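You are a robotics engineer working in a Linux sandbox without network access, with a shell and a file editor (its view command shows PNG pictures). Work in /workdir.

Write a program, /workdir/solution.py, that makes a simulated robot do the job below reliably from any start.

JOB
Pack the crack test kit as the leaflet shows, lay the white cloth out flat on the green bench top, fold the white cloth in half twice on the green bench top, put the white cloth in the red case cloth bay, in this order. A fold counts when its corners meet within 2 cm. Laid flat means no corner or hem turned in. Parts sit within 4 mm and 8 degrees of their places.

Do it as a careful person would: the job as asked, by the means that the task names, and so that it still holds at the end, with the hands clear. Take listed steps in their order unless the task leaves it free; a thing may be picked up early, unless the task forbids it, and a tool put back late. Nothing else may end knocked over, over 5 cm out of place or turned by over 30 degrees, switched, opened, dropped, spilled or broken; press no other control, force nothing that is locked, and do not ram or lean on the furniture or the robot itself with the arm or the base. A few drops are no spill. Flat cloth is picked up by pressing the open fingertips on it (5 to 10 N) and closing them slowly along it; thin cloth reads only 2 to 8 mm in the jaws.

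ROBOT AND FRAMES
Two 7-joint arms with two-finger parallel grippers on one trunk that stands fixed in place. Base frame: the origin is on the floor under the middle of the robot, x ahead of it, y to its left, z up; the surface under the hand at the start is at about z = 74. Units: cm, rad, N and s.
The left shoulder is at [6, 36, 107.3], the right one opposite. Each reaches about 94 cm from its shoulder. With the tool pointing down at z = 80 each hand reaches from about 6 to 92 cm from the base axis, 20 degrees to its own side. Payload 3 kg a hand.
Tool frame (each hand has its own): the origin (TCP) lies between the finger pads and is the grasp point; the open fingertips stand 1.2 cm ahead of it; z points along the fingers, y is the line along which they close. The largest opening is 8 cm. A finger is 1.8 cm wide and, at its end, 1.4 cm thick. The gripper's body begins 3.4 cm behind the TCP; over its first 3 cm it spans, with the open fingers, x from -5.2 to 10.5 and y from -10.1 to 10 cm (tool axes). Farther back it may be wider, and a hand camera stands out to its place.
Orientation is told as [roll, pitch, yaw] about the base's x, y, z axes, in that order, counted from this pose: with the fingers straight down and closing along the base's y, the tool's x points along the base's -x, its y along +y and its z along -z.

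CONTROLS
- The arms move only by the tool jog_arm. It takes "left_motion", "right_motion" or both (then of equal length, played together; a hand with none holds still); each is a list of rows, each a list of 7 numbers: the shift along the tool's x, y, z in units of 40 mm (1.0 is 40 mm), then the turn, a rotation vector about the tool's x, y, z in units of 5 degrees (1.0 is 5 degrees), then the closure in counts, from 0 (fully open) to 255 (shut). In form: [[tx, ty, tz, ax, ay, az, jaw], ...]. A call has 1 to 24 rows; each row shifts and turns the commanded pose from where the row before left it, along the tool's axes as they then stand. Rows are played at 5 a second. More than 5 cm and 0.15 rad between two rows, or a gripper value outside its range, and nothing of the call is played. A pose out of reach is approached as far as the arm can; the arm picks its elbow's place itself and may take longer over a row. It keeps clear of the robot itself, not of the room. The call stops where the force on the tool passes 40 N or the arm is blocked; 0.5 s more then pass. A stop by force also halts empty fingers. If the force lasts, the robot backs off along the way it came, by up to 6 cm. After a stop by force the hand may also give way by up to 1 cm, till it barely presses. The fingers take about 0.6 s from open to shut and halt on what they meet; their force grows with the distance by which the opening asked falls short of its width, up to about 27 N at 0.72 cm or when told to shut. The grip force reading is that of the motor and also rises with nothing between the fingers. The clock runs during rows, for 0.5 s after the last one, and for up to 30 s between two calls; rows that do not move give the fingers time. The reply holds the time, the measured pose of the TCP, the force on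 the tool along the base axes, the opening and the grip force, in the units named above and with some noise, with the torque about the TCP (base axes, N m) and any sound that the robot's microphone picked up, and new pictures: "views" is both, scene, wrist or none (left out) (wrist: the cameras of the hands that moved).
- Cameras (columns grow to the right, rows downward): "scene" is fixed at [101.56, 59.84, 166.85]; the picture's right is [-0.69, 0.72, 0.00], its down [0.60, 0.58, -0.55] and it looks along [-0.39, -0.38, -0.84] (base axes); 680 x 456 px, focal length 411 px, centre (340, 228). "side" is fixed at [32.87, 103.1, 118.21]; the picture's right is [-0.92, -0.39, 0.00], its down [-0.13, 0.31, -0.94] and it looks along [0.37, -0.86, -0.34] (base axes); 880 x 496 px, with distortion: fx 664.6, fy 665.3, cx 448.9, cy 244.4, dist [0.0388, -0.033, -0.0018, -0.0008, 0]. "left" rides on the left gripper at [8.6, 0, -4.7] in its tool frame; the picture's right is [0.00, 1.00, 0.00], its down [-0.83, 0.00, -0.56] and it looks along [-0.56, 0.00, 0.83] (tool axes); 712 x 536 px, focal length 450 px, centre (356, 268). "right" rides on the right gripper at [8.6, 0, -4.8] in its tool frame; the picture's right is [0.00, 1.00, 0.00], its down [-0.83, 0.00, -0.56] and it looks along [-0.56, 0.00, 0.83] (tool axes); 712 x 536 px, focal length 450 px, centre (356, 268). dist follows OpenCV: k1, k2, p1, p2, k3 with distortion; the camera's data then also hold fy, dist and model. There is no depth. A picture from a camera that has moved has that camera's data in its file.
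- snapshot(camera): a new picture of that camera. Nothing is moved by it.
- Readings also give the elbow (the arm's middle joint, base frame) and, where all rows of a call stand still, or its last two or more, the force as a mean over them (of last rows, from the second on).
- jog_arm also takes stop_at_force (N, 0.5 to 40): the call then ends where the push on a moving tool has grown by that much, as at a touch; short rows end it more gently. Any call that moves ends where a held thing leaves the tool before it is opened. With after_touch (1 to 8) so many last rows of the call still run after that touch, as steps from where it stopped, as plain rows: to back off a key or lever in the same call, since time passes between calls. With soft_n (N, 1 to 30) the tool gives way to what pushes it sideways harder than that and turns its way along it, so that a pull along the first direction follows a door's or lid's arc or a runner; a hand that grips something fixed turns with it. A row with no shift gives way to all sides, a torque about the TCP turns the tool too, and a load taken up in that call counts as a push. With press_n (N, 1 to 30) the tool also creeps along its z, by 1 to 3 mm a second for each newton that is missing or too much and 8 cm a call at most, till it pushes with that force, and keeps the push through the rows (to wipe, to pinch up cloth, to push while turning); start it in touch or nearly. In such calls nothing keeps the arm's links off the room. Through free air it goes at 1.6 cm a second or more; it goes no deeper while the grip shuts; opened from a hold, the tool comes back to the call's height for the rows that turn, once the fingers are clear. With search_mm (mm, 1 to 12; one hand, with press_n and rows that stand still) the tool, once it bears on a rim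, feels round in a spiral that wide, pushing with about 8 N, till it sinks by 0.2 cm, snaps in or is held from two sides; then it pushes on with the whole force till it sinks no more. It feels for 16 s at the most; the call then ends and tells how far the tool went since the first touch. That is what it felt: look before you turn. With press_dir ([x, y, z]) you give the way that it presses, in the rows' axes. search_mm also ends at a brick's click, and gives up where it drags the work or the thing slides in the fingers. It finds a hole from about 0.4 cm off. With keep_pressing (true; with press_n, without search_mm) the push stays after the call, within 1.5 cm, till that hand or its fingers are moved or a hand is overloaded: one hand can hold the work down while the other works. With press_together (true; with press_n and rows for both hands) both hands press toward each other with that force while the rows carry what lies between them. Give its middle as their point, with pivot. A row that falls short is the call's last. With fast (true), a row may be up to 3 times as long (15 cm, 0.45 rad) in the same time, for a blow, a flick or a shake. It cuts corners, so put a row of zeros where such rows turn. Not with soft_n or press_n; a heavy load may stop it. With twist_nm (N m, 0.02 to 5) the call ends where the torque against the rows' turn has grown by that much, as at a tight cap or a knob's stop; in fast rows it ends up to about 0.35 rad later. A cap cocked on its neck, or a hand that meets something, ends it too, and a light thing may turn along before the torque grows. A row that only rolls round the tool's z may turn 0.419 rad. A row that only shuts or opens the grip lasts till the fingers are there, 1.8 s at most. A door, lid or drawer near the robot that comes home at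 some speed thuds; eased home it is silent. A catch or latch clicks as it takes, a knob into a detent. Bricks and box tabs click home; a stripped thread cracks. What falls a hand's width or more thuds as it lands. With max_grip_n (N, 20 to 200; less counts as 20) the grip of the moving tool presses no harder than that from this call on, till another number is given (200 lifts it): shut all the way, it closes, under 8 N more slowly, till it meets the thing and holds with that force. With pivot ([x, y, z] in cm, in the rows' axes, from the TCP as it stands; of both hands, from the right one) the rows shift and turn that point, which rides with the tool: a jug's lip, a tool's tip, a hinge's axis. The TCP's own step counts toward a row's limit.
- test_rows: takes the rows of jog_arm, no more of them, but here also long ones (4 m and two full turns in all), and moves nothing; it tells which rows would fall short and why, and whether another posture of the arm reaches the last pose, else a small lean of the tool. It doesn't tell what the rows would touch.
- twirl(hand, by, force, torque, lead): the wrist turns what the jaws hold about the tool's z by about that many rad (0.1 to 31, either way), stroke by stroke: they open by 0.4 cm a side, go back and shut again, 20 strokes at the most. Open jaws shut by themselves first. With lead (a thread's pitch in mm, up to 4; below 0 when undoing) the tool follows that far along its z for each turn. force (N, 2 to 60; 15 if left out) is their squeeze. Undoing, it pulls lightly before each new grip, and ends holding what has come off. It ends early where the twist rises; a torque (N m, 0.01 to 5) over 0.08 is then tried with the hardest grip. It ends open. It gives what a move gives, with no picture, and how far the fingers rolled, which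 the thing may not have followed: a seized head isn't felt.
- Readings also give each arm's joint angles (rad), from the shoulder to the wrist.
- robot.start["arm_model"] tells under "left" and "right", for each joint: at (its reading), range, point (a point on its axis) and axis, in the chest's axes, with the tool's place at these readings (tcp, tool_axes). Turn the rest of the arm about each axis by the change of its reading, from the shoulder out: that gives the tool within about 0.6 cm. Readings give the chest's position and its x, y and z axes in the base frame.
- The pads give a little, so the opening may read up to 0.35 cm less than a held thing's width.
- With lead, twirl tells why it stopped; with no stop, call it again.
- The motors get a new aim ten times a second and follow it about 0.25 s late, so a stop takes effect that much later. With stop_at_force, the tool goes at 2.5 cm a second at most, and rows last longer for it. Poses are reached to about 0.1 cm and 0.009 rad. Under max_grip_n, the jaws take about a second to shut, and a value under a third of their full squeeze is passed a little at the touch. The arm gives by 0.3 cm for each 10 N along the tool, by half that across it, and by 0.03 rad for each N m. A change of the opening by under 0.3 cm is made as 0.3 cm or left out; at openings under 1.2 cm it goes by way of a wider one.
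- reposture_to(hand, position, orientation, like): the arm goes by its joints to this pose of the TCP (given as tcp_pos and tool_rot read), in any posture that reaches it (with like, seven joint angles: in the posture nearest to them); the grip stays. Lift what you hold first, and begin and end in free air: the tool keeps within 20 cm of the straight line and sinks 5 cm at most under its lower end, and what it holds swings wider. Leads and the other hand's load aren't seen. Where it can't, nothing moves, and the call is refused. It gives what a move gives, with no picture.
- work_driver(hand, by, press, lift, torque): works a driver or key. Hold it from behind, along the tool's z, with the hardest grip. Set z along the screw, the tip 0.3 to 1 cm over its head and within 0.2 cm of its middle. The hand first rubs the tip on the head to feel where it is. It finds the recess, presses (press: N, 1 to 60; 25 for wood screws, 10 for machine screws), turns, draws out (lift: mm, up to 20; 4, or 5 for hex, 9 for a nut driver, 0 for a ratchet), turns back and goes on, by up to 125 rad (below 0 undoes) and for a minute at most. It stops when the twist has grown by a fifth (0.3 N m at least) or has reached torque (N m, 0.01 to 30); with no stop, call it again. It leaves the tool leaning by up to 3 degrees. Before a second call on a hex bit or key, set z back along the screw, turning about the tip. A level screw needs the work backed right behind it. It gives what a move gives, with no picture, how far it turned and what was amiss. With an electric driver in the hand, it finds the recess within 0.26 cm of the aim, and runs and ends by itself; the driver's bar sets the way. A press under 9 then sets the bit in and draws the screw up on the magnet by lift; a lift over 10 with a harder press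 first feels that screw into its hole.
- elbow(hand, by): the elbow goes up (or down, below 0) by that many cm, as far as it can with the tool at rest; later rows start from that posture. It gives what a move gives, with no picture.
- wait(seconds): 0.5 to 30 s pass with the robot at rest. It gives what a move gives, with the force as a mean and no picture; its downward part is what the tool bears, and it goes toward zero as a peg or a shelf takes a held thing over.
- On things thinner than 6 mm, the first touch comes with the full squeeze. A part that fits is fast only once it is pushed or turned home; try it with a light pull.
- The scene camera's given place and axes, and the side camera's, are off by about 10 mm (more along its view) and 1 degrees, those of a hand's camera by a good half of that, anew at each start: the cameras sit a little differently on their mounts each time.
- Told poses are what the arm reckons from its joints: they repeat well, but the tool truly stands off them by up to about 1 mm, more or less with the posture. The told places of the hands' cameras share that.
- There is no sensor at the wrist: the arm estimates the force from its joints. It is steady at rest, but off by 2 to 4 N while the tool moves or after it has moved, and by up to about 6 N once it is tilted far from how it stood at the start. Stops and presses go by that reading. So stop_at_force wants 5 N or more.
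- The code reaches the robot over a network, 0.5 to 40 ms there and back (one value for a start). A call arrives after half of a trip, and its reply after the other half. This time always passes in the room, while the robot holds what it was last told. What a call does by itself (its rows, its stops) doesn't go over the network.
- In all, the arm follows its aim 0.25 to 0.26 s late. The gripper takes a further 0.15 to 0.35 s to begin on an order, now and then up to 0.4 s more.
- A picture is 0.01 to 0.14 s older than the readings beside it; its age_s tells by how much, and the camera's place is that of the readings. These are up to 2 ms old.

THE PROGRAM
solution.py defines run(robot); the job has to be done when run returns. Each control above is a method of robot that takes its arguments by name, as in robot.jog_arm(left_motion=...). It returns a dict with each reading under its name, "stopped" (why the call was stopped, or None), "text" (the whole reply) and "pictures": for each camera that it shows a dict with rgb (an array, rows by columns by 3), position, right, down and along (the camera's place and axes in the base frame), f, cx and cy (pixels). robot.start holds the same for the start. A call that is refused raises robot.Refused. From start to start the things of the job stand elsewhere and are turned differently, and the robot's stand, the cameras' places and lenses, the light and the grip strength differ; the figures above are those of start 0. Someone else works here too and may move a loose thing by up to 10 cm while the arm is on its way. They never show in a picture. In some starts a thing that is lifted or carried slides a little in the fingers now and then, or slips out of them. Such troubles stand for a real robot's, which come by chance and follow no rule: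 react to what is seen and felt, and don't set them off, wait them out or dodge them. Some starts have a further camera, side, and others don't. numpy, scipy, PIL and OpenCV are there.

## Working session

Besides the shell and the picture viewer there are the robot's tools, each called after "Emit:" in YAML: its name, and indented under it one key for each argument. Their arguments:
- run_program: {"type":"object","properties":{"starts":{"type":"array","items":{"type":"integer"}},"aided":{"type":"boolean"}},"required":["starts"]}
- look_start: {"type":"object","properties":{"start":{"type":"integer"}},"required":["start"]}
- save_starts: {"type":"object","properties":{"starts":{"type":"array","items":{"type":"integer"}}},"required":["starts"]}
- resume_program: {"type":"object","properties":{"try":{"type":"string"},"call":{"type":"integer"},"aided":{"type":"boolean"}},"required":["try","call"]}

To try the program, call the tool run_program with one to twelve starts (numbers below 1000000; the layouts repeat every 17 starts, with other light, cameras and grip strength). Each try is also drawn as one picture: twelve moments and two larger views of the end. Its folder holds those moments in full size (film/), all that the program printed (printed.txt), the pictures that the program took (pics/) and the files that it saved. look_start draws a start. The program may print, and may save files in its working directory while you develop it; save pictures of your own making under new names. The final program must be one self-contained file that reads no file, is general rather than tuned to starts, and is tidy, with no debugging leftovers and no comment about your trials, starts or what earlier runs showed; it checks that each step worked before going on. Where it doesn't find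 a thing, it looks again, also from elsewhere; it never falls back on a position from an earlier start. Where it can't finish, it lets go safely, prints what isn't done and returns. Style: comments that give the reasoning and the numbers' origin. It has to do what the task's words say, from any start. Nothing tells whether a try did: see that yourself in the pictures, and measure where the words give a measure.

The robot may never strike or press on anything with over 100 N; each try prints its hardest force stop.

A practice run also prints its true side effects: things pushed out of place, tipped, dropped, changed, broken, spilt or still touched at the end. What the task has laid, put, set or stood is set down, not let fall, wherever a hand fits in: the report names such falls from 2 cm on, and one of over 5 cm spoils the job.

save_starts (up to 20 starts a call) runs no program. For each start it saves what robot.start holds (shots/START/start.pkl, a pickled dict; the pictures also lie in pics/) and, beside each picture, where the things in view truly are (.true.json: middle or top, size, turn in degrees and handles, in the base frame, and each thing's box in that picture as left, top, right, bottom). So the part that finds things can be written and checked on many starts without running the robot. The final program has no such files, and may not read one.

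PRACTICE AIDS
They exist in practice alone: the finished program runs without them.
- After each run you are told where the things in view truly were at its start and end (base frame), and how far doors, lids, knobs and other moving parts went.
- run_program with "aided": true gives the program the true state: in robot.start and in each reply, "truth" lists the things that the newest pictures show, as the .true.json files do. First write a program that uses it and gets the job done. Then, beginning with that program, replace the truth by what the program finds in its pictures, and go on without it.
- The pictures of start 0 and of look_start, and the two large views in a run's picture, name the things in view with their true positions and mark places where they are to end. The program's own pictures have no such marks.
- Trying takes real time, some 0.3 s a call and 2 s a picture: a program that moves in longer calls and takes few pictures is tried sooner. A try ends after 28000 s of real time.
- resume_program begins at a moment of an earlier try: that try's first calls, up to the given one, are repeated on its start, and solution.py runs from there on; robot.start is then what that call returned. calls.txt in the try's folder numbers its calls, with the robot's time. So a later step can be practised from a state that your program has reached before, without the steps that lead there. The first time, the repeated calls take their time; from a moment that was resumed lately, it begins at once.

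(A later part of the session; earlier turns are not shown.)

```bash
cd /workdir && cat dev/m1_motion.py dev/m2_room.py
```

```text
import math
from dataclasses import dataclass, replace

import cv2
import numpy as np
from scipy import ndimage
from scipy.optimize import least_squares
from scipy.spatial.transform import Rotation

BENCH_Z = 74.0
HANDS = ("left", "right")
OTHER = {"left": "right", "right": "left"}
SHOULDER = {"left": np.array([6.0, 36.0, 107.3]), "right": np.array([6.0, -36.0, 107.3])}
TOOL_DOWN = np.diag([-1.0, 1.0, -1.0])
UP = np.array([0.0, 0.0, 1.0])
FINGERTIP = 1.2
FELL_SHORT = "the arm fell short"


class Unfinished(Exception):
    """A step cannot be completed."""


def unit(v):
    v = np.asarray(v, float)
    return v / np.maximum(np.linalg.norm(v, axis=-1, keepdims=True), 1e-9)


def heading(angle):
    return np.array([math.cos(angle), math.sin(angle)])


def wrap(angle, period=2 * math.pi):
    return (angle + period / 2) % period - period / 2


def at(xy, z):
    return np.array([xy[0], xy[1], z], float)


def turn_z(angle):
    c, s = math.cos(angle), math.sin(angle)
    return np.array([[c, -s, 0.0], [s, c, 0.0], [0.0, 0.0, 1.0]])


@dataclass(frozen=True)
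class Pose:
    """A tool pose: place of the TCP, heading, forward tilt of the fingers, sideways roll, opening."""
    p: np.ndarray
    yaw: float = 0.0
    tilt: float = 0.0
    roll: float = 0.0
    gap: float = 8.0

    @property
    def axes(self):
        angles = np.stack(np.broadcast_arrays(self.roll, -self.tilt, self.yaw), -1)
        return Rotation.from_euler("xyz", angles).as_matrix() @ TOOL_DOWN

    def but(self, **changes):
        return replace(self, **changes)

    def moved(self, by):
        return replace(self, p=self.p + by)

    def at_height(self, z):
        return replace(self, p=at(self.p, z))

    def toward(self, other, share):
        return Pose(*(a + (b - a) * share for a, b in zip(
            (self.p, self.yaw, self.tilt, self.roll, self.gap),
            (other.p, other.yaw, other.tilt, other.roll, other.gap))))


class Arms:
    def __init__(self, robot):
        self.robot = robot
        self.reply = robot.start
        self.aim = {}
        for hand in HANDS:
            self.aim[hand] = Pose(np.zeros(3))
            gap = 0.0 if self.reply[hand + "_grip_force"] > 5 else min(8.0, self.width(hand) + 0.02)
            self.aim[hand] = self.measured(hand).but(gap=gap)

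    def width(self, hand):
        return self.reply[hand + "_width"]

    def force(self, hand):
        return np.array(self.reply.get(hand + "_mean force", self.reply[hand + "_wrist_force"]), float)

    def measured(self, hand):
        roll, pitch, yaw = self.reply[hand + "_tool_rot"]
        aim = self.aim[hand]
        return Pose(np.array(self.reply[hand + "_tcp_pos"], float), aim.yaw + wrap(yaw - aim.yaw), -pitch, roll, aim.gap)

    def _steps(self, paths, step, turn):
        now = {hand: self.aim[hand] for hand in paths}
        steps = []
        for goals in zip(*paths.values()):
            goals = dict(zip(paths, goals))
            count = 1
            for hand, goal in goals.items():
                a = now[hand]
                angle = math.hypot(abs(goal.yaw - a.yaw) + abs(goal.roll - a.roll), goal.tilt - a.tilt)
                count = max(count, math.ceil(np.linalg.norm(goal.p - a.p) / step - 1e-6), math.ceil(angle / turn))
            steps += [{hand: now[hand].toward(goals[hand], i / count) for hand in goals} for i in range(1, count + 1)]
            now = goals
        return steps

    def _rows(self, hand, steps):
        rows, before = [], self.aim[hand]
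        for poses in steps:
            pose, axes = poses[hand], before.axes
            turn = Rotation.from_matrix(axes.T @ pose.axes).as_rotvec(degrees=True)
            closure = min(255.0, max(0.0, 255 * (1 - pose.gap / 8)))
            rows.append([float(v) for v in (*(axes.T @ (pose.p - before.p) / 4), *(turn / 5), closure)])
            before = pose
        return rows

    def _follow(self, hand, now):
        """Where the arm fell short or crept, later rows count from where it is. Errors under 0.25 cm
        and 0.013 rad are only the joints' friction, and the command itself is still the aim."""
        aim = self.aim[hand]
        if np.linalg.norm(aim.p - now.p) > 0.25:
            aim = aim.but(p=now.p)
        if Rotation.from_matrix(aim.axes.T @ now.axes).magnitude() > 0.013:
            aim = now.but(p=aim.p)
        self.aim[hand] = aim

    def play(self, paths, step=4.0, turn=0.13, **options):
        """Moves the hands through their lists of poses, in step. Returns why it stopped, or None."""
        steps = self._steps(paths, step, turn)
        for first in range(0, len(steps), 24):
            chunk = steps[first:first + 24]
            lines = {hand: [self.aim[hand]] + [poses[hand] for poses in chunk] for hand in paths}
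            self.reply = self.robot.jog_arm(**{hand + "_motion": self._rows(hand, chunk) for hand in paths}, **options)
            stopped = self.reply["stopped"]
            if "press_n" not in options and any(np.linalg.norm(self.measured(hand).p - line[-1].p) > 2.0 for hand, line in lines.items()):
                stopped = stopped or FELL_SHORT
            for hand, line in lines.items():
                self.aim[hand] = line[-1]
                now = self.measured(hand)
                if stopped:
                    fine = [a.toward(b, s) for a, b in zip(line, line[1:]) for s in np.linspace(0, 1, 11)]
                    self.aim[hand] = min(fine, key=lambda q: np.linalg.norm(q.p - now.p) + 5 * abs(q.yaw - now.yaw) + 5 * abs(q.tilt - now.tilt))
                self._follow(hand, now)
            if stopped:
                return stopped
        return None

    def would_reach(self, paths):
        steps = self._steps(paths, 400.0, 10.0)
        return "fall short" not in self.robot.test_rows(**{hand + "_motion": self._rows(hand, steps) for hand in paths})["text"]

    def twist(self, hand):
        """How far the upper arm has rolled from elbow up, or the forearm beyond the 0.7 rad that sideways leans need.
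        The arm lets both drift to keep other joints off their ends."""
        joints = self.reply[hand + "_joint angles"]
        return max(abs(joints[2]), abs(joints[4]) - 0.7)

    def reposture(self, hand, pose, like):
        try:
            self.reply = self.robot.reposture_to(hand=hand, position=pose.p.tolist(), orientation=[pose.roll, -pose.tilt, pose.yaw], like=like)
        except self.robot.Refused:
            return
        self.aim[hand] = pose.but(gap=self.aim[hand].gap)
        self._follow(hand, self.measured(hand))

    def move(self, hand, *poses, **options):
        return self.play({hand: list(poses)}, **options)

    def set_gap(self, hand, gap, **options):
        self.aim[hand] = self.aim[hand].but(gap=gap)
        return self.move(hand, self.aim[hand], **options)


# ---------------------------------------------------------------- reach and clearance

@dataclass(frozen=True)
class Column:
    """An obstacle that stands on the bench: a box with rounded corners, up to the height top."""
    middle: np.ndarray
    top: float
    half: tuple = (0.0, 0.0)
    radius: float = 0.0
    yaw: float = 0.0

    def distance(self, points):
        local = np.abs((points[..., :2] - self.middle) @ turn_z(self.yaw)[:2, :2]) - self.half
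        beside = np.linalg.norm(np.maximum(local, 0), axis=-1) + np.minimum(local.max(-1), 0) - self.radius
        above = points[..., 2] - self.top
        return np.hypot(np.maximum(beside, 0), np.maximum(above, 0)) + np.minimum(np.maximum(beside, above), 0)


def lattice(*axes):
    return np.stack(np.meshgrid(*axes, indexing="ij"), -1).reshape(-1, len(axes))


# The rigid part of the hand in the tool frame: body, connector, camera with its bracket.
HAND_POINTS = np.vstack([lattice([-1.7, 1.7], np.linspace(-10.3, 10.3, 11), [-3.4]),
                         lattice([-2.4, 2.4], np.linspace(-10.3, 10.3, 11), [-5.5, -9.5]),
                         lattice([-3.2, 3.2], np.linspace(-10.0, 10.0, 7), [-13.0]),
                         lattice([-5.2, -3.6], [-1.5, 0.0, 1.5], [-4.0, -6.3, -8.6]),
                         lattice([7.4, 9.2, 11.1], [-2.1, 0.0, 2.1], [-4.7, -6.7, -8.8]),
                         lattice([4.8], [-2.0, 2.0], [-7.0])])


def finger_points(gap):
    section = np.array([[0.0, 1.2], [1.4, 1.2], [1.4, -0.3], [2.0, -1.5], [2.6, -2.7]])
    return np.array([[x, side * (gap / 2 + y), z] for x in (-0.9, 0.9) for side in (-1, 1) for y, z in section])


def dot(a, b):
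    return (a * b).sum(-1)


class Postures:
    """How an arm stands, elbow up, for each of a list of tool poses (link lengths from arm_model)."""

    def __init__(self, hand, poses):
        p, yaw, tilt, roll = (np.array(v) for v in zip(*((q.p, q.yaw, q.tilt, q.roll) for q in poses)))
        self.p, self.axes, self.gap = p, Pose(p, yaw, tilt, roll).axes, max(q.gap for q in poses)
        fingers = self.axes[..., 2]
        flange = p - 20.7 * fingers
        wrist = flange + 8.8 * unit(SHOULDER[hand] - flange)
        for _ in range(3):
            span = np.linalg.norm(wrist - SHOULDER[hand], axis=-1)
            line = unit(wrist - SHOULDER[hand])
            left = unit(np.cross(UP, line))
            # Upper arm (32.7) and forearm (39.3) form a triangle; the forearm's axis is 0.21 rad steeper.
            drop = np.arccos(np.clip((39.3 ** 2 + span ** 2 - 32.7 ** 2) / (78.6 * span), -1, 1))[:, None] + 0.21
            forearm = np.cos(drop) * line - np.sin(drop) * np.cross(line, left)
            hinge = np.cross(forearm, fingers)
            # The wrist's hinge is square to forearm and fingers. It stays level when they are in line.
            level = np.abs(dot(fingers, left)) < 0.15
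            across = unit(np.where(level[:, None], left - dot(left, fingers)[:, None] * fingers, hinge))
            wrist = flange - 8.8 * np.cross(fingers, across)
        twist = yaw + wrap(np.arctan2(-dot(across, self.axes[..., 0]), dot(across, self.axes[..., 1])) - yaw)
        twist *= 1 if hand == "left" else -1
        bend = np.arctan2(dot(hinge, across), dot(forearm, fingers))
        # Margins in cm (a rad counts 10): elbow stretched or folded, the last joint's ends, wrist bent
        # too far either way, and a hinge that stands on end.
        self.elbow_spare = np.minimum(71.3 - span, span - 27.0)
        self.spare = np.min([self.elbow_spare, 10 * (1.9 - twist), 10 * (twist + 3.45), 10 * (2.25 - bend),
                             10 * (bend - np.where(level, -0.3, 0.3)), 10 * dot(across, left) - 2], axis=0)
        # Balls that cover the wrist, its housing (13 cm to the arm's left) and the forearm.
        back, side, self.radii = np.array([(0, 0, 5.6), (0, 4, 5.3), (0, 8.5, 5.0), (7, 8, 4.2), (14, 7, 4.0),
                                           (20, 3, 5.5), (27, 0, 6.0)]).T
        self.balls = wrist[:, None] - back[:, None] * forearm[:, None] + side[:, None] * across[:, None]

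    def clearance(self, columns, load=None):
        """The least distance of the arm, and of a load's points (tool frame), from the obstacles.
        These are solid down to the bench, so a clear pose can also be reached straight from above."""
        local = np.vstack([HAND_POINTS, finger_points(self.gap)] + ([] if load is None else [load]))
        points = np.concatenate([self.p[:, None] + local @ self.axes.transpose(0, 2, 1), self.balls], 1)
        radii = np.r_[np.zeros(len(local)), self.radii]
        over_bench = points[:, :len(HAND_POINTS), 2].min(1) - BENCH_Z
        return np.min([over_bench] + [(column.distance(points) - radii).min(1) for column in columns], axis=0)


def between(a, b):
    count = math.ceil(max(np.linalg.norm(b.p - a.p) / 2.0, abs(b.yaw - a.yaw) / 0.2, abs(b.tilt - a.tilt) / 0.2, 1))
    return [a.toward(b, i / count) for i in range(count + 1)]


def route(hand, start, goal, columns, load=None, margin=1.5):
    """Up, across and down: the lowest way that clears everything by the margin."""
    options = []
    for z in np.arange(min(start.p[2], goal.p[2]), max(start.p[2], goal.p[2], 120.0) + 1, 1.5):
        ends = [q.at_height(max(z, q.p[2])) for q in (start, goal)]
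        options.append((Postures(hand, between(*ends)).clearance(columns, load).min(), ends))
        if options[-1][0] >= margin:
            break
    return max(options, key=lambda option: option[0])[1] + [goal]


CAMERA_PLACE = np.array([8.6, 0.0, -4.75])
CAMERA_AXIS = np.array([-0.556, 0.0, 0.831])
CAMERA_SLANT = 0.59


def looking(hand, xy, distance, yaw):
    """The pose from which the hand's camera sees xy in its middle, as steeply as the arm allows."""
    poses = [Pose(np.zeros(3), yaw, slant - CAMERA_SLANT) for slant in sorted(np.arange(-0.4, 0.91, 0.05), key=abs)]
    poses = [q.but(p=at(xy, BENCH_Z) - q.axes @ (CAMERA_PLACE + distance * CAMERA_AXIS)) for q in poses]
    return poses[np.argmax(np.minimum(Postures(hand, poses).spare, 1.0))]
```

```bash
cd /workdir && cat dev/m7_sheet.py dev/m9_main.py dev/t1.py dev/x_util.py dev/t_log.py
```

```text
# ---------------------------------------------------------------- seeing the cloth

CLOTH_SIDE = 37.0
STRIPE = 0.85
CELL = 0.1


def left_of(v):
    return np.array([-v[1], v[0]])


def bearing_of(v):
    return math.atan2(v[1], v[0])


def line_through(points):
    line = cv2.fitLine(points.astype(np.float32), cv2.DIST_HUBER, 0.1, 0.01, 0.01).ravel().astype(float)
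    return line[2:], line[:2]


def crossing(first, second):
    (p, u), (q, v) = first, second
    return p + u * ((q - p) @ left_of(v)) / (u @ left_of(v))


@dataclass(frozen=True)
class Corner:
    """A corner of the cloth's outline, the ways its two legs run, and how unlike a true corner it is."""
    xy: np.ndarray
    legs: tuple
    doubt: float


class Sheet:
    """The cloth from above. The pictures are projected on the level z between the places low and high,
    each spot from the one that sees it most steeply; the cloth is the largest pale patch off the columns."""

    def __init__(self, views, low, high, z, columns=()):
        self.low = np.array(low)
        xs, ys = (np.arange(a, b, CELL) for a, b in zip(low, high))
        spots = lattice(xs, ys, [z]).reshape(len(xs), len(ys), 3)
        steepest, cover, self.light, self.blue = np.zeros((4, len(xs), len(ys)), np.float32)
        for view in views:
            pixels = np.clip(view.project(spots), -9, 9999).astype(np.float32)
            pale = (1 - view.map("bench")) * (1 - view.map("red")) * (1 - view.map("dark"))
            free, pale, tones = (cv2.remap(layer, pixels, None, cv2.INTER_LINEAR) for layer in (view.map("free"), pale, view.tones))
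            steep = (free > 0.99) * unit(view.eye - spots)[..., 2]
            better = steep > steepest
            steepest[better], cover[better] = steep[better], pale[better]
            self.light[better], self.blue[better] = tones[better, 2], tones[better, 1] - tones[better, 0]
        coarse = spots[::5, ::5]
        taken = np.min([np.ones(coarse.shape[:2])] + [column.distance(coarse) for column in columns], axis=0) < 0.4
        cover[np.kron(taken, np.ones((5, 5), bool))[:len(xs), :len(ys)]] = 0
        patches, _ = ndimage.label(ndimage.binary_opening(cv2.GaussianBlur(cover, (0, 0), 1) > 0.5, iterations=2))
        self.mask = ndimage.binary_fill_holes(patches == 1 + np.bincount(patches.ravel(), minlength=2)[1:].argmax())
        self.area = self.mask.sum() * CELL ** 2
        # Less than half the twice folded cloth is no cloth.
        self.found = self.area > CLOTH_SIDE ** 2 / 8
        self.whole = self.found and not (ndimage.binary_dilation(self.mask, iterations=4) & (steepest == 0)).any()
        if self.found:
            contour = max(cv2.findContours(self.mask.astype(np.uint8), cv2.RETR_EXTERNAL, cv2.CHAIN_APPROX_NONE)[0], key=len)
            ring = ndimage.gaussian_filter1d(self.low + CELL * contour[:, 0, ::-1], 1.5, axis=0, mode="wrap")
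            run = np.r_[0, np.cumsum(np.linalg.norm(np.diff(ring, axis=0), axis=1))]
            self.outline = np.transpose([np.interp(np.arange(0, run[-1], CELL), run, ring[:, i]) for i in (0, 1)])
            self.middle = self.low + CELL * np.argwhere(self.mask).mean(0)
            self.depth = CELL * ndimage.distance_transform_edt(self.mask)

    def read(self, layer, xy):
        return ndimage.map_coordinates(layer, np.moveaxis((xy - self.low) / CELL, -1, 0), order=1)

    def profile(self, layer, xy, along, steps):
        """The layer along a line through xy, as a mean over 1.2 cm across it."""
        return self.read(layer, xy + steps[:, None, None] * along + np.linspace(-0.6, 0.6, 7)[:, None] * left_of(along)).mean(1)

    def edge(self, xy, outward):
        """How far outward from xy the cloth ends; 0 where no edge is seen within 4 cm."""
        steps = np.arange(-4, 4.01, CELL / 2)
        covered = self.profile(self.mask.astype(float), xy, outward, steps) > 0.5
        return steps[covered].max() if covered.any() and not covered[-1] else 0.0

    def stripe(self, xy, along):
        """How far along from xy the middle of the nearest blue stripe lies."""
        steps = np.arange(-4, 4.01, CELL / 2)
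        blue = ndimage.gaussian_filter1d(self.profile(self.blue, xy, along, steps), STRIPE / CELL)
        return steps[np.argmax(np.where(np.abs(steps) < 2.5, blue, -9))]

    def inner_spots(self, depth):
        """Spots 1 cm apart that lie at least this far inside the outline."""
        return self.low + np.argwhere(self.depth[::10, ::10] > depth) * 10 * CELL

    def corners(self):
        """The outline's corners, the likeliest first. A true corner is square, its hems are straight and
        the pattern runs along them; where a crease meets a hem, that hem runs slantwise into the corner."""
        ring, reach, corners = self.outline, round(3.5 / CELL), []
        ahead, back = (unit(np.roll(ring, shift, 0) - ring) for shift in (-reach, reach))
        sharpness = np.where(self.read(self.depth, ring + ahead + back) > 0, dot(ahead, back), -1)
        for index in np.flatnonzero((sharpness > -0.6) & (sharpness == ndimage.maximum_filter1d(sharpness, reach, mode="wrap"))):
            sides = [ring[(index + way * np.arange(6, reach)) % len(ring)] for way in (1, -1)]
            lines = [line_through(side) for side in sides]
            legs = tuple(u * np.sign(u @ (p - ring[index])) for p, u in lines)
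            if abs(legs[0] @ legs[1]) < 0.7:
                xy, steps = crossing(*lines), np.arange(0.5, 3.7, 0.2)
                light = self.read(self.light, xy + steps[:, None, None] * legs[0] + steps[:, None] * legs[1])
                slantwise = (light - light.mean(0) - light.mean(1)[:, None] + light.mean()).std()
                crooked = max(np.std((side - p) @ left_of(u)) for side, (p, u) in zip(sides, lines))
                corners.append(Corner(xy, legs, abs(legs[0] @ legs[1]) / 0.3 + slantwise / 0.03 + crooked / 0.1))
        return sorted(corners, key=lambda corner: corner.doubt)

    def quad(self, angle):
        """The four sides' crossings, near left, near right, far right and far left for one who faces about
        the heading angle, and the heading that is truly square to the cloth."""
        middle, _, degrees = cv2.minAreaRect(self.outline.astype(np.float32))
        angle += wrap(math.radians(degrees) - angle, math.pi / 2)
        local = (self.outline - middle) @ turn_z(angle)[:2, :2]
        local /= np.abs(local).max(0)
        lines = [line_through(self.outline[(local[:, axis] * sign > 0) & (np.abs(local[:, 1 - axis]) < np.minimum(0.8, np.abs(local[:, axis])))])
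                 for axis, sign in ((1, 1), (0, -1), (1, -1), (0, 1))]
        corners = np.array([crossing(lines[i], lines[(i + 1) % 4]) for i in range(4)])
        return corners, bearing_of(corners[2] + corners[3] - corners[0] - corners[1])

    def misfit(self, angle, depth, width):
        """By how much its sides are shorter and longer than those of a rectangle, and its corners blunt."""
        corners = self.quad(angle)[0]
        excess = np.linalg.norm(corners - np.roll(corners, -1, 0), axis=1) - [width, depth, width, depth]
        return -excess.min(), excess.max(), np.linalg.norm(self.outline - corners[:, None], axis=2).min(1).max()


# ---------------------------------------------------------------- the job

def stow_cloth(w):
    """After a mishap the cloth is spread and folded anew."""
    for _ in range(3):
        try:
            w.doing = 1
            flat = lay_flat(w)
            w.doing = 2
            first, second = stripe_errors(flat)
            square = fold_to_square(w, fold_to_strip(w, flat, first), second)
            w.doing = 3
            return put_in_bay(w, square)
        except Mishap as mishap:
            reason = mishap
            drop_over_bench(w)
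    raise Unfinished(reason)


STEPS = ["packing the kit", "laying the cloth flat", "folding it twice", "putting it in the bay"]


def run(robot):
    w = Workplace(robot)
    try:
        w.survey()
        pack(w)
        stow_cloth(w)
    except Unfinished as reason:
        print(f"Not done: {', '.join(STEPS[w.doing:])} ({reason}).")
    for hand in HANDS:
        w.park(hand)

trace('calibrate', 'search_part', 'plan_transfer', 'find_in_fingers+', 'take', 'lower_into', 'transfer', 'is_there', 'find_again', 'Case.fitted', 'plan_lift', 'pinch', 'is_flat', 'Sheet.misfit', 'laying_place', 'slide+',
      'pinch_middle_line', 'stripe_errors', 'folding_place', 'Sheet.edge', 'Sheet.stripe', 'turn_brush+', 'drop_over_bench')
VAR = {}
def note(*a): LOG.note(*a)
def corners_now():
    t = LOG.T.get('white cloth') or {}; return t, np.array(t.get('own_corners', np.zeros((4, 3))))
def cl(tag, line=True):
    t, c = corners_now()
    d = lambda i, j: np.linalg.norm(c[i, :2] - c[j, :2])
    m = {'flat': t.get('lies_open'), 'seen': t.get('lies_open'), 'strip': '%.1f/%.1f' % (d(0, 3), d(1, 2))}.get(tag, '%.1f' % max(d(i, j) for i in range(4) for j in range(4)))
    LOG.note('CLOTH', tag, m, c.tolist(), t.get('lies_open'), t.get('top_z'))
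    if line: LOG.line += ' %s %s' % (tag, m)
def note_cloth(tag): cl(tag, False)
def peek(w, tag, hands=('right',)):
    for h in hands: LOG.snapshot(camera=h)
    cl(tag, False)
def choose(robot):
    import random
    r = random.Random(int(robot.start['pictures']['left']['rgb'].astype(np.int64).sum()))
    VAR.update({'off': r.choice([0.5, 2.5]), 'bias': np.array([0.0, r.choice([0.0, 0.35])])})
    LOG.note('VAR', VAR); LOG.line = 'b%.1f f%.1f' % (VAR['bias'][1], VAR['off'])
def after(name, f):
    g = globals()[name]
    def h(*a, **k):
        try: r = g(*a, **k)
        except (Mishap, Unfinished) as e: LOG.note('RAISED', name, e); LOG.line += ' !' + name; raise
        f(r, *a); return r
    globals()[name] = h
def mark(t): LOG.line += t
after('pack', lambda r, w: (LOG.note('mounts', w.cameras['left'].mount, w.cameras['right'].mount), mark(' packed %d' % LOG.t)))
after('spread', lambda *a: mark(' S')); after('smooth', lambda *a: mark('m'))
after('lay_flat', lambda *a: cl('flat'))
after('fold_to_strip', lambda s, *a: (cl('strip'), s.misfit(0, 18.5, 37)))
after('fold_to_square', lambda s, *a: (cl('square'), s.misfit(0, 18.5, 18.5)))
after('put_in_bay', lambda s, *a: (cl('bay'), s.misfit(1.57, 18.5, 18.5)))
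real_run = run
@logged
def run(robot):
    LOG.cap = 600; choose(robot); real_run(robot); mark(' t%d' % LOG.t)

np.set_printoptions(precision=1, suppress=True, linewidth=200)
def truth(A, cam=None):
    if cam: LOG.snapshot(camera=cam)
    return np.array(LOG.T['white cloth']['own_corners'])
def say(A, tag, cam=None):
    c = truth(A, cam); t = LOG.T['white cloth']
    print(len(LOG.log) - 1, tag, 'w', A.width('left'), A.width('right'), 'g', round(A.reply['left_grip_force']), round(A.reply['right_grip_force']), ' '.join(x + str(v) for x, v in zip('ABCD', c)), t['lies_open'], t['top_z'], (A.reply['stopped'] or '')[:90]); return c
def bare(robot, cx, cy):
    w = Workplace(robot); w.case = Case(np.array([cx, cy]), 0.0); w.near_edge = cx - 21.3; w.unknown = []
    w.pockets = dict(zip(('white can', 'red can', 'blue can'), Case.CAN_POCKETS), **Case.SMALL_POCKETS)
    w.parts = {k.name: w.home(k) for k in KINDS}
    w.leaflet = [Column(w.case.xy((30, 4)), BENCH_Z + 26.5, (10.0, 22.0))]
    return w
def touch(w, poses, force):
    A = w.arms
    for h in reversed(HANDS):
        if h in poses and np.linalg.norm(A.aim[h].p[:2] - poses[h].p[:2]) > 6: w.travel(h, poses[h].at_height(HOVER_Z))
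    A.play({h: [q.at_height(TOUCH_Z + 2.6)] for h, q in poses.items()})
    A.play({h: [q.at_height(TOUCH_Z + 0.6)] for h, q in poses.items()}, step=0.7)
    A.play({h: [A.aim[h]] * 13 for h in poses}, press_n=force)
def shut(w, hands, force, to=0.0):
    A = w.arms
    for _ in range(3):
        g0 = max(A.aim[h].gap for h in hands); gaps = list(np.arange(g0 - 0.5, max(to, 1.2) + 0.2, -1.0)) + [to] * (2 if to == 0 else 1)
        s = A.play({h: [A.aim[h].but(gap=min(g, A.aim[h].gap)) for g in gaps] for h in hands}, press_n=force)
        if not s or '40 N' in s: return s
        for h in hands: A.aim[h] = A.aim[h].but(gap=A.width(h))
def old_unpinch(w, poses):
    A = w.arms
    A.play({h: [q.at_height(TOUCH_Z + .2).but(gap=0.0)] for h, q in poses.items()}, step=0.7)
    A.play({h: [A.aim[h].but(gap=s * q.gap) for s in (0, 0, 0, 0, 0, 0.5, 1)] for h, q in poses.items()}, press_n=7)
    A.play({h: [A.aim[h].at_height(79)] for h in poses})
def drag(w, hand, pose, shift, turn):
    A = w.arms; w.park(OTHER[hand]); touch(w, {hand: pose}, 6); s = A.aim[hand]
    A.move(hand, s.but(p=s.p + at(shift, 0), yaw=s.yaw + turn), step=1.0, turn=0.1, press_n=6); withdraw(w, [hand])
def align_strip(w, to):
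    """A,B on top; A,D near. Turns the strip along x, crease on the left"""
    A = w.arms; c = truth(A, 'right')[:, :2]; u = unit(c[1] + c[2] - c[0] - c[3]); mid = c.mean(0) + 9.25 * left_of(u); a = bearing_of(u)
    drag(w, 'right', Pose(at(mid, TOUCH_Z), a + math.pi / 2), to - mid, -a)
    w.look_at('right', to, 44, 0.0); return say(A, 'aligned', 'right')
def end_poses(c, far, d, gap, lean=0.0, z=TOUCH_Z, ins=(1.7, 1.7)):
    c = c[:, :2]; u = unit(c[1] + c[2] - c[0] - c[3]); v = left_of(u); way = 1 if far else -1
    pair = c[[1, 2]] if far else c[[0, 3]]
    end = pair.mean(0); mid = end + (18.5 - ins[0] + ins[1]) / 2 * v - way * d * u
    return {h: q.but(gap=gap) for h, q in facing(mid, z, 18.5 - sum(ins), bearing_of(u), -way * lean).items()}, mid, bearing_of(u)

VAR = {}
def note(*a): LOG.note(*a); print(LOG.notes[-1])
def note_cloth(tag):
    t = LOG.T.get('white cloth') or {}; c = np.array(t.get('own_corners', np.zeros((4, 3))))
    print(len(LOG.log) - 1, tag, ' '.join(x + str(v) for x, v in zip('ABCD', c)), t.get('top_z'), 'max %.2f' % max(np.linalg.norm(a - b) for a in c for b in c))
def peek(w, tag, hands=('right',)):
    for h in hands: LOG.snapshot(camera=h)
    note_cloth(tag)
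SETUPS = {(53, -16): (55.48, 30.09, [-0.4035,0.4145,0.1043,0.0006,0.0043,-0.0045], [0.3432,0.2456,0.3825,-0.0021,-0.0031,0.0002])}
def setup(robot, cx, cy, L, R):
    w = bare(robot, cx, cy); w.cameras['left'].mount = np.array(L); w.cameras['right'].mount = np.array(R); return w
S87 = (55.48, 30.09, [-0.4035,0.4145,0.1043,0.0006,0.0043,-0.0045], [0.3432,0.2456,0.3825,-0.0021,-0.0031,0.0002])
S99 = (45.44, 34.97, [-0.0038,-0.5558,0.1919,0.0007,-0.0045,0.0017], [0.0238,-0.3383,-0.3573,0.0067,-0.0085,0.0044])
S90 = (55.55, 35.15, [-0.2866,0.2935,-0.8333,0.0025,-0.0032,-0.0119], [-0.0714,0.1231,0.7066,0.0111,0.0006,-0.0038])


import pickle, traceback
class Logged:
    """dev only: logs every call; truth goes to the log and is hidden from the program"""
    def __init__(s, robot):
        s._r = robot; s.start = robot.start; s.Refused = robot.Refused; s.log = []; s.notes = []; s.T = {}; s.t = 0; s.cap = 1e9; s.line = ''; s.add('start', {}, robot.start)
    def add(s, name, k, r):
        e = {a: b for a, b in r.items() if a != 'pictures'}
        e['pictures'] = {c: {a: b for a, b in p.items() if a != 'rgb'} for c, p in (r.get('pictures') or {}).items()}
        s.log.append((name, k, e)); s.t = r.get('t', s.t)
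        for t in r.get('truth') or []: s.T[t['name']] = t
        if r.get('stopped'): s.note('STOP', r['stopped'][:200])
    def note(s, *a):
        with np.printoptions(precision=2, suppress=True, linewidth=200):
            s.notes.append('[%d %.0fs] ' % (len(s.log) - 1, s.t) + ' '.join('%.2f' % v if isinstance(v, float) else str(v) for v in a))
    def __getattr__(s, name):
        def f(**k):
            if s.t > s.cap: raise RuntimeError('cap')
            r = getattr(s._r, name)(**k); s.add(name, k, r); return r
        return f
    def save(s):
        pickle.dump(s.log, open('log.pkl', 'wb')); open('notes.txt', 'w').write('\n'.join(s.notes) + '\n')

LOG = None
def short(v):
    if isinstance(v, Part): return '%s%s%s' % (v.kind.name, np.round(v.foot, 2).tolist(), ('y%.2f' % v.yaw if v.kind.half_length else '') + ('' if v.axes[2, 2] > .999 else ' up%s' % np.round(v.axes[:, 2], 2).tolist()))
    if isinstance(v, Pose): return 'P%s y%.2f t%.2f r%.2f g%.1f' % (np.round(v.p, 1).tolist(), v.yaw, v.tilt, v.roll, v.gap)
    if isinstance(v, Case): return 'case%s %.3f' % (np.round(v.middle, 2).tolist(), v.yaw)
    if isinstance(v, Kind): return v.name
    if isinstance(v, (float, np.floating)): return '%.2f' % v
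    if isinstance(v, np.ndarray): return str(np.round(v, 2).tolist()) if v.size <= 12 else 'arr'
    if isinstance(v, (tuple, list)): return '(' + ' '.join(short(a) for a in v[:6]) + ')'
    if isinstance(v, dict): return '{' + ' '.join('%s:%s' % (a, short(b)) for a, b in v.items()) + '}'
    if isinstance(v, (str, bool, int, np.bool_, np.integer)) or v is None: return str(v)
    return getattr(v, 'brief', '-')

def traced(f, name, args=False):
    def g(*a, **k):
        r = f(*a, **k); LOG.note(name, short([x for x in a if short(x) != '-']) if args else '', '->', short(r)); return r
    return g

def trace(*names):
    for n in names:
        args = n.endswith('+'); n = n.rstrip('+')
        if '.' in n:
            c, m = n.split('.'); setattr(globals()[c], m, traced(getattr(globals()[c], m), n, args))
        else: globals()[n] = traced(globals()[n], n, args)

def logged(go):
    def run(robot):
        global LOG
        LOG = Logged(robot)
        try: go(LOG)
        except Exception: LOG.note(traceback.format_exc()); LOG.line += ' ' + traceback.format_exc().strip().split('\n')[-1][:90]
        finally: LOG.save(); print(LOG.line)
    return run
```

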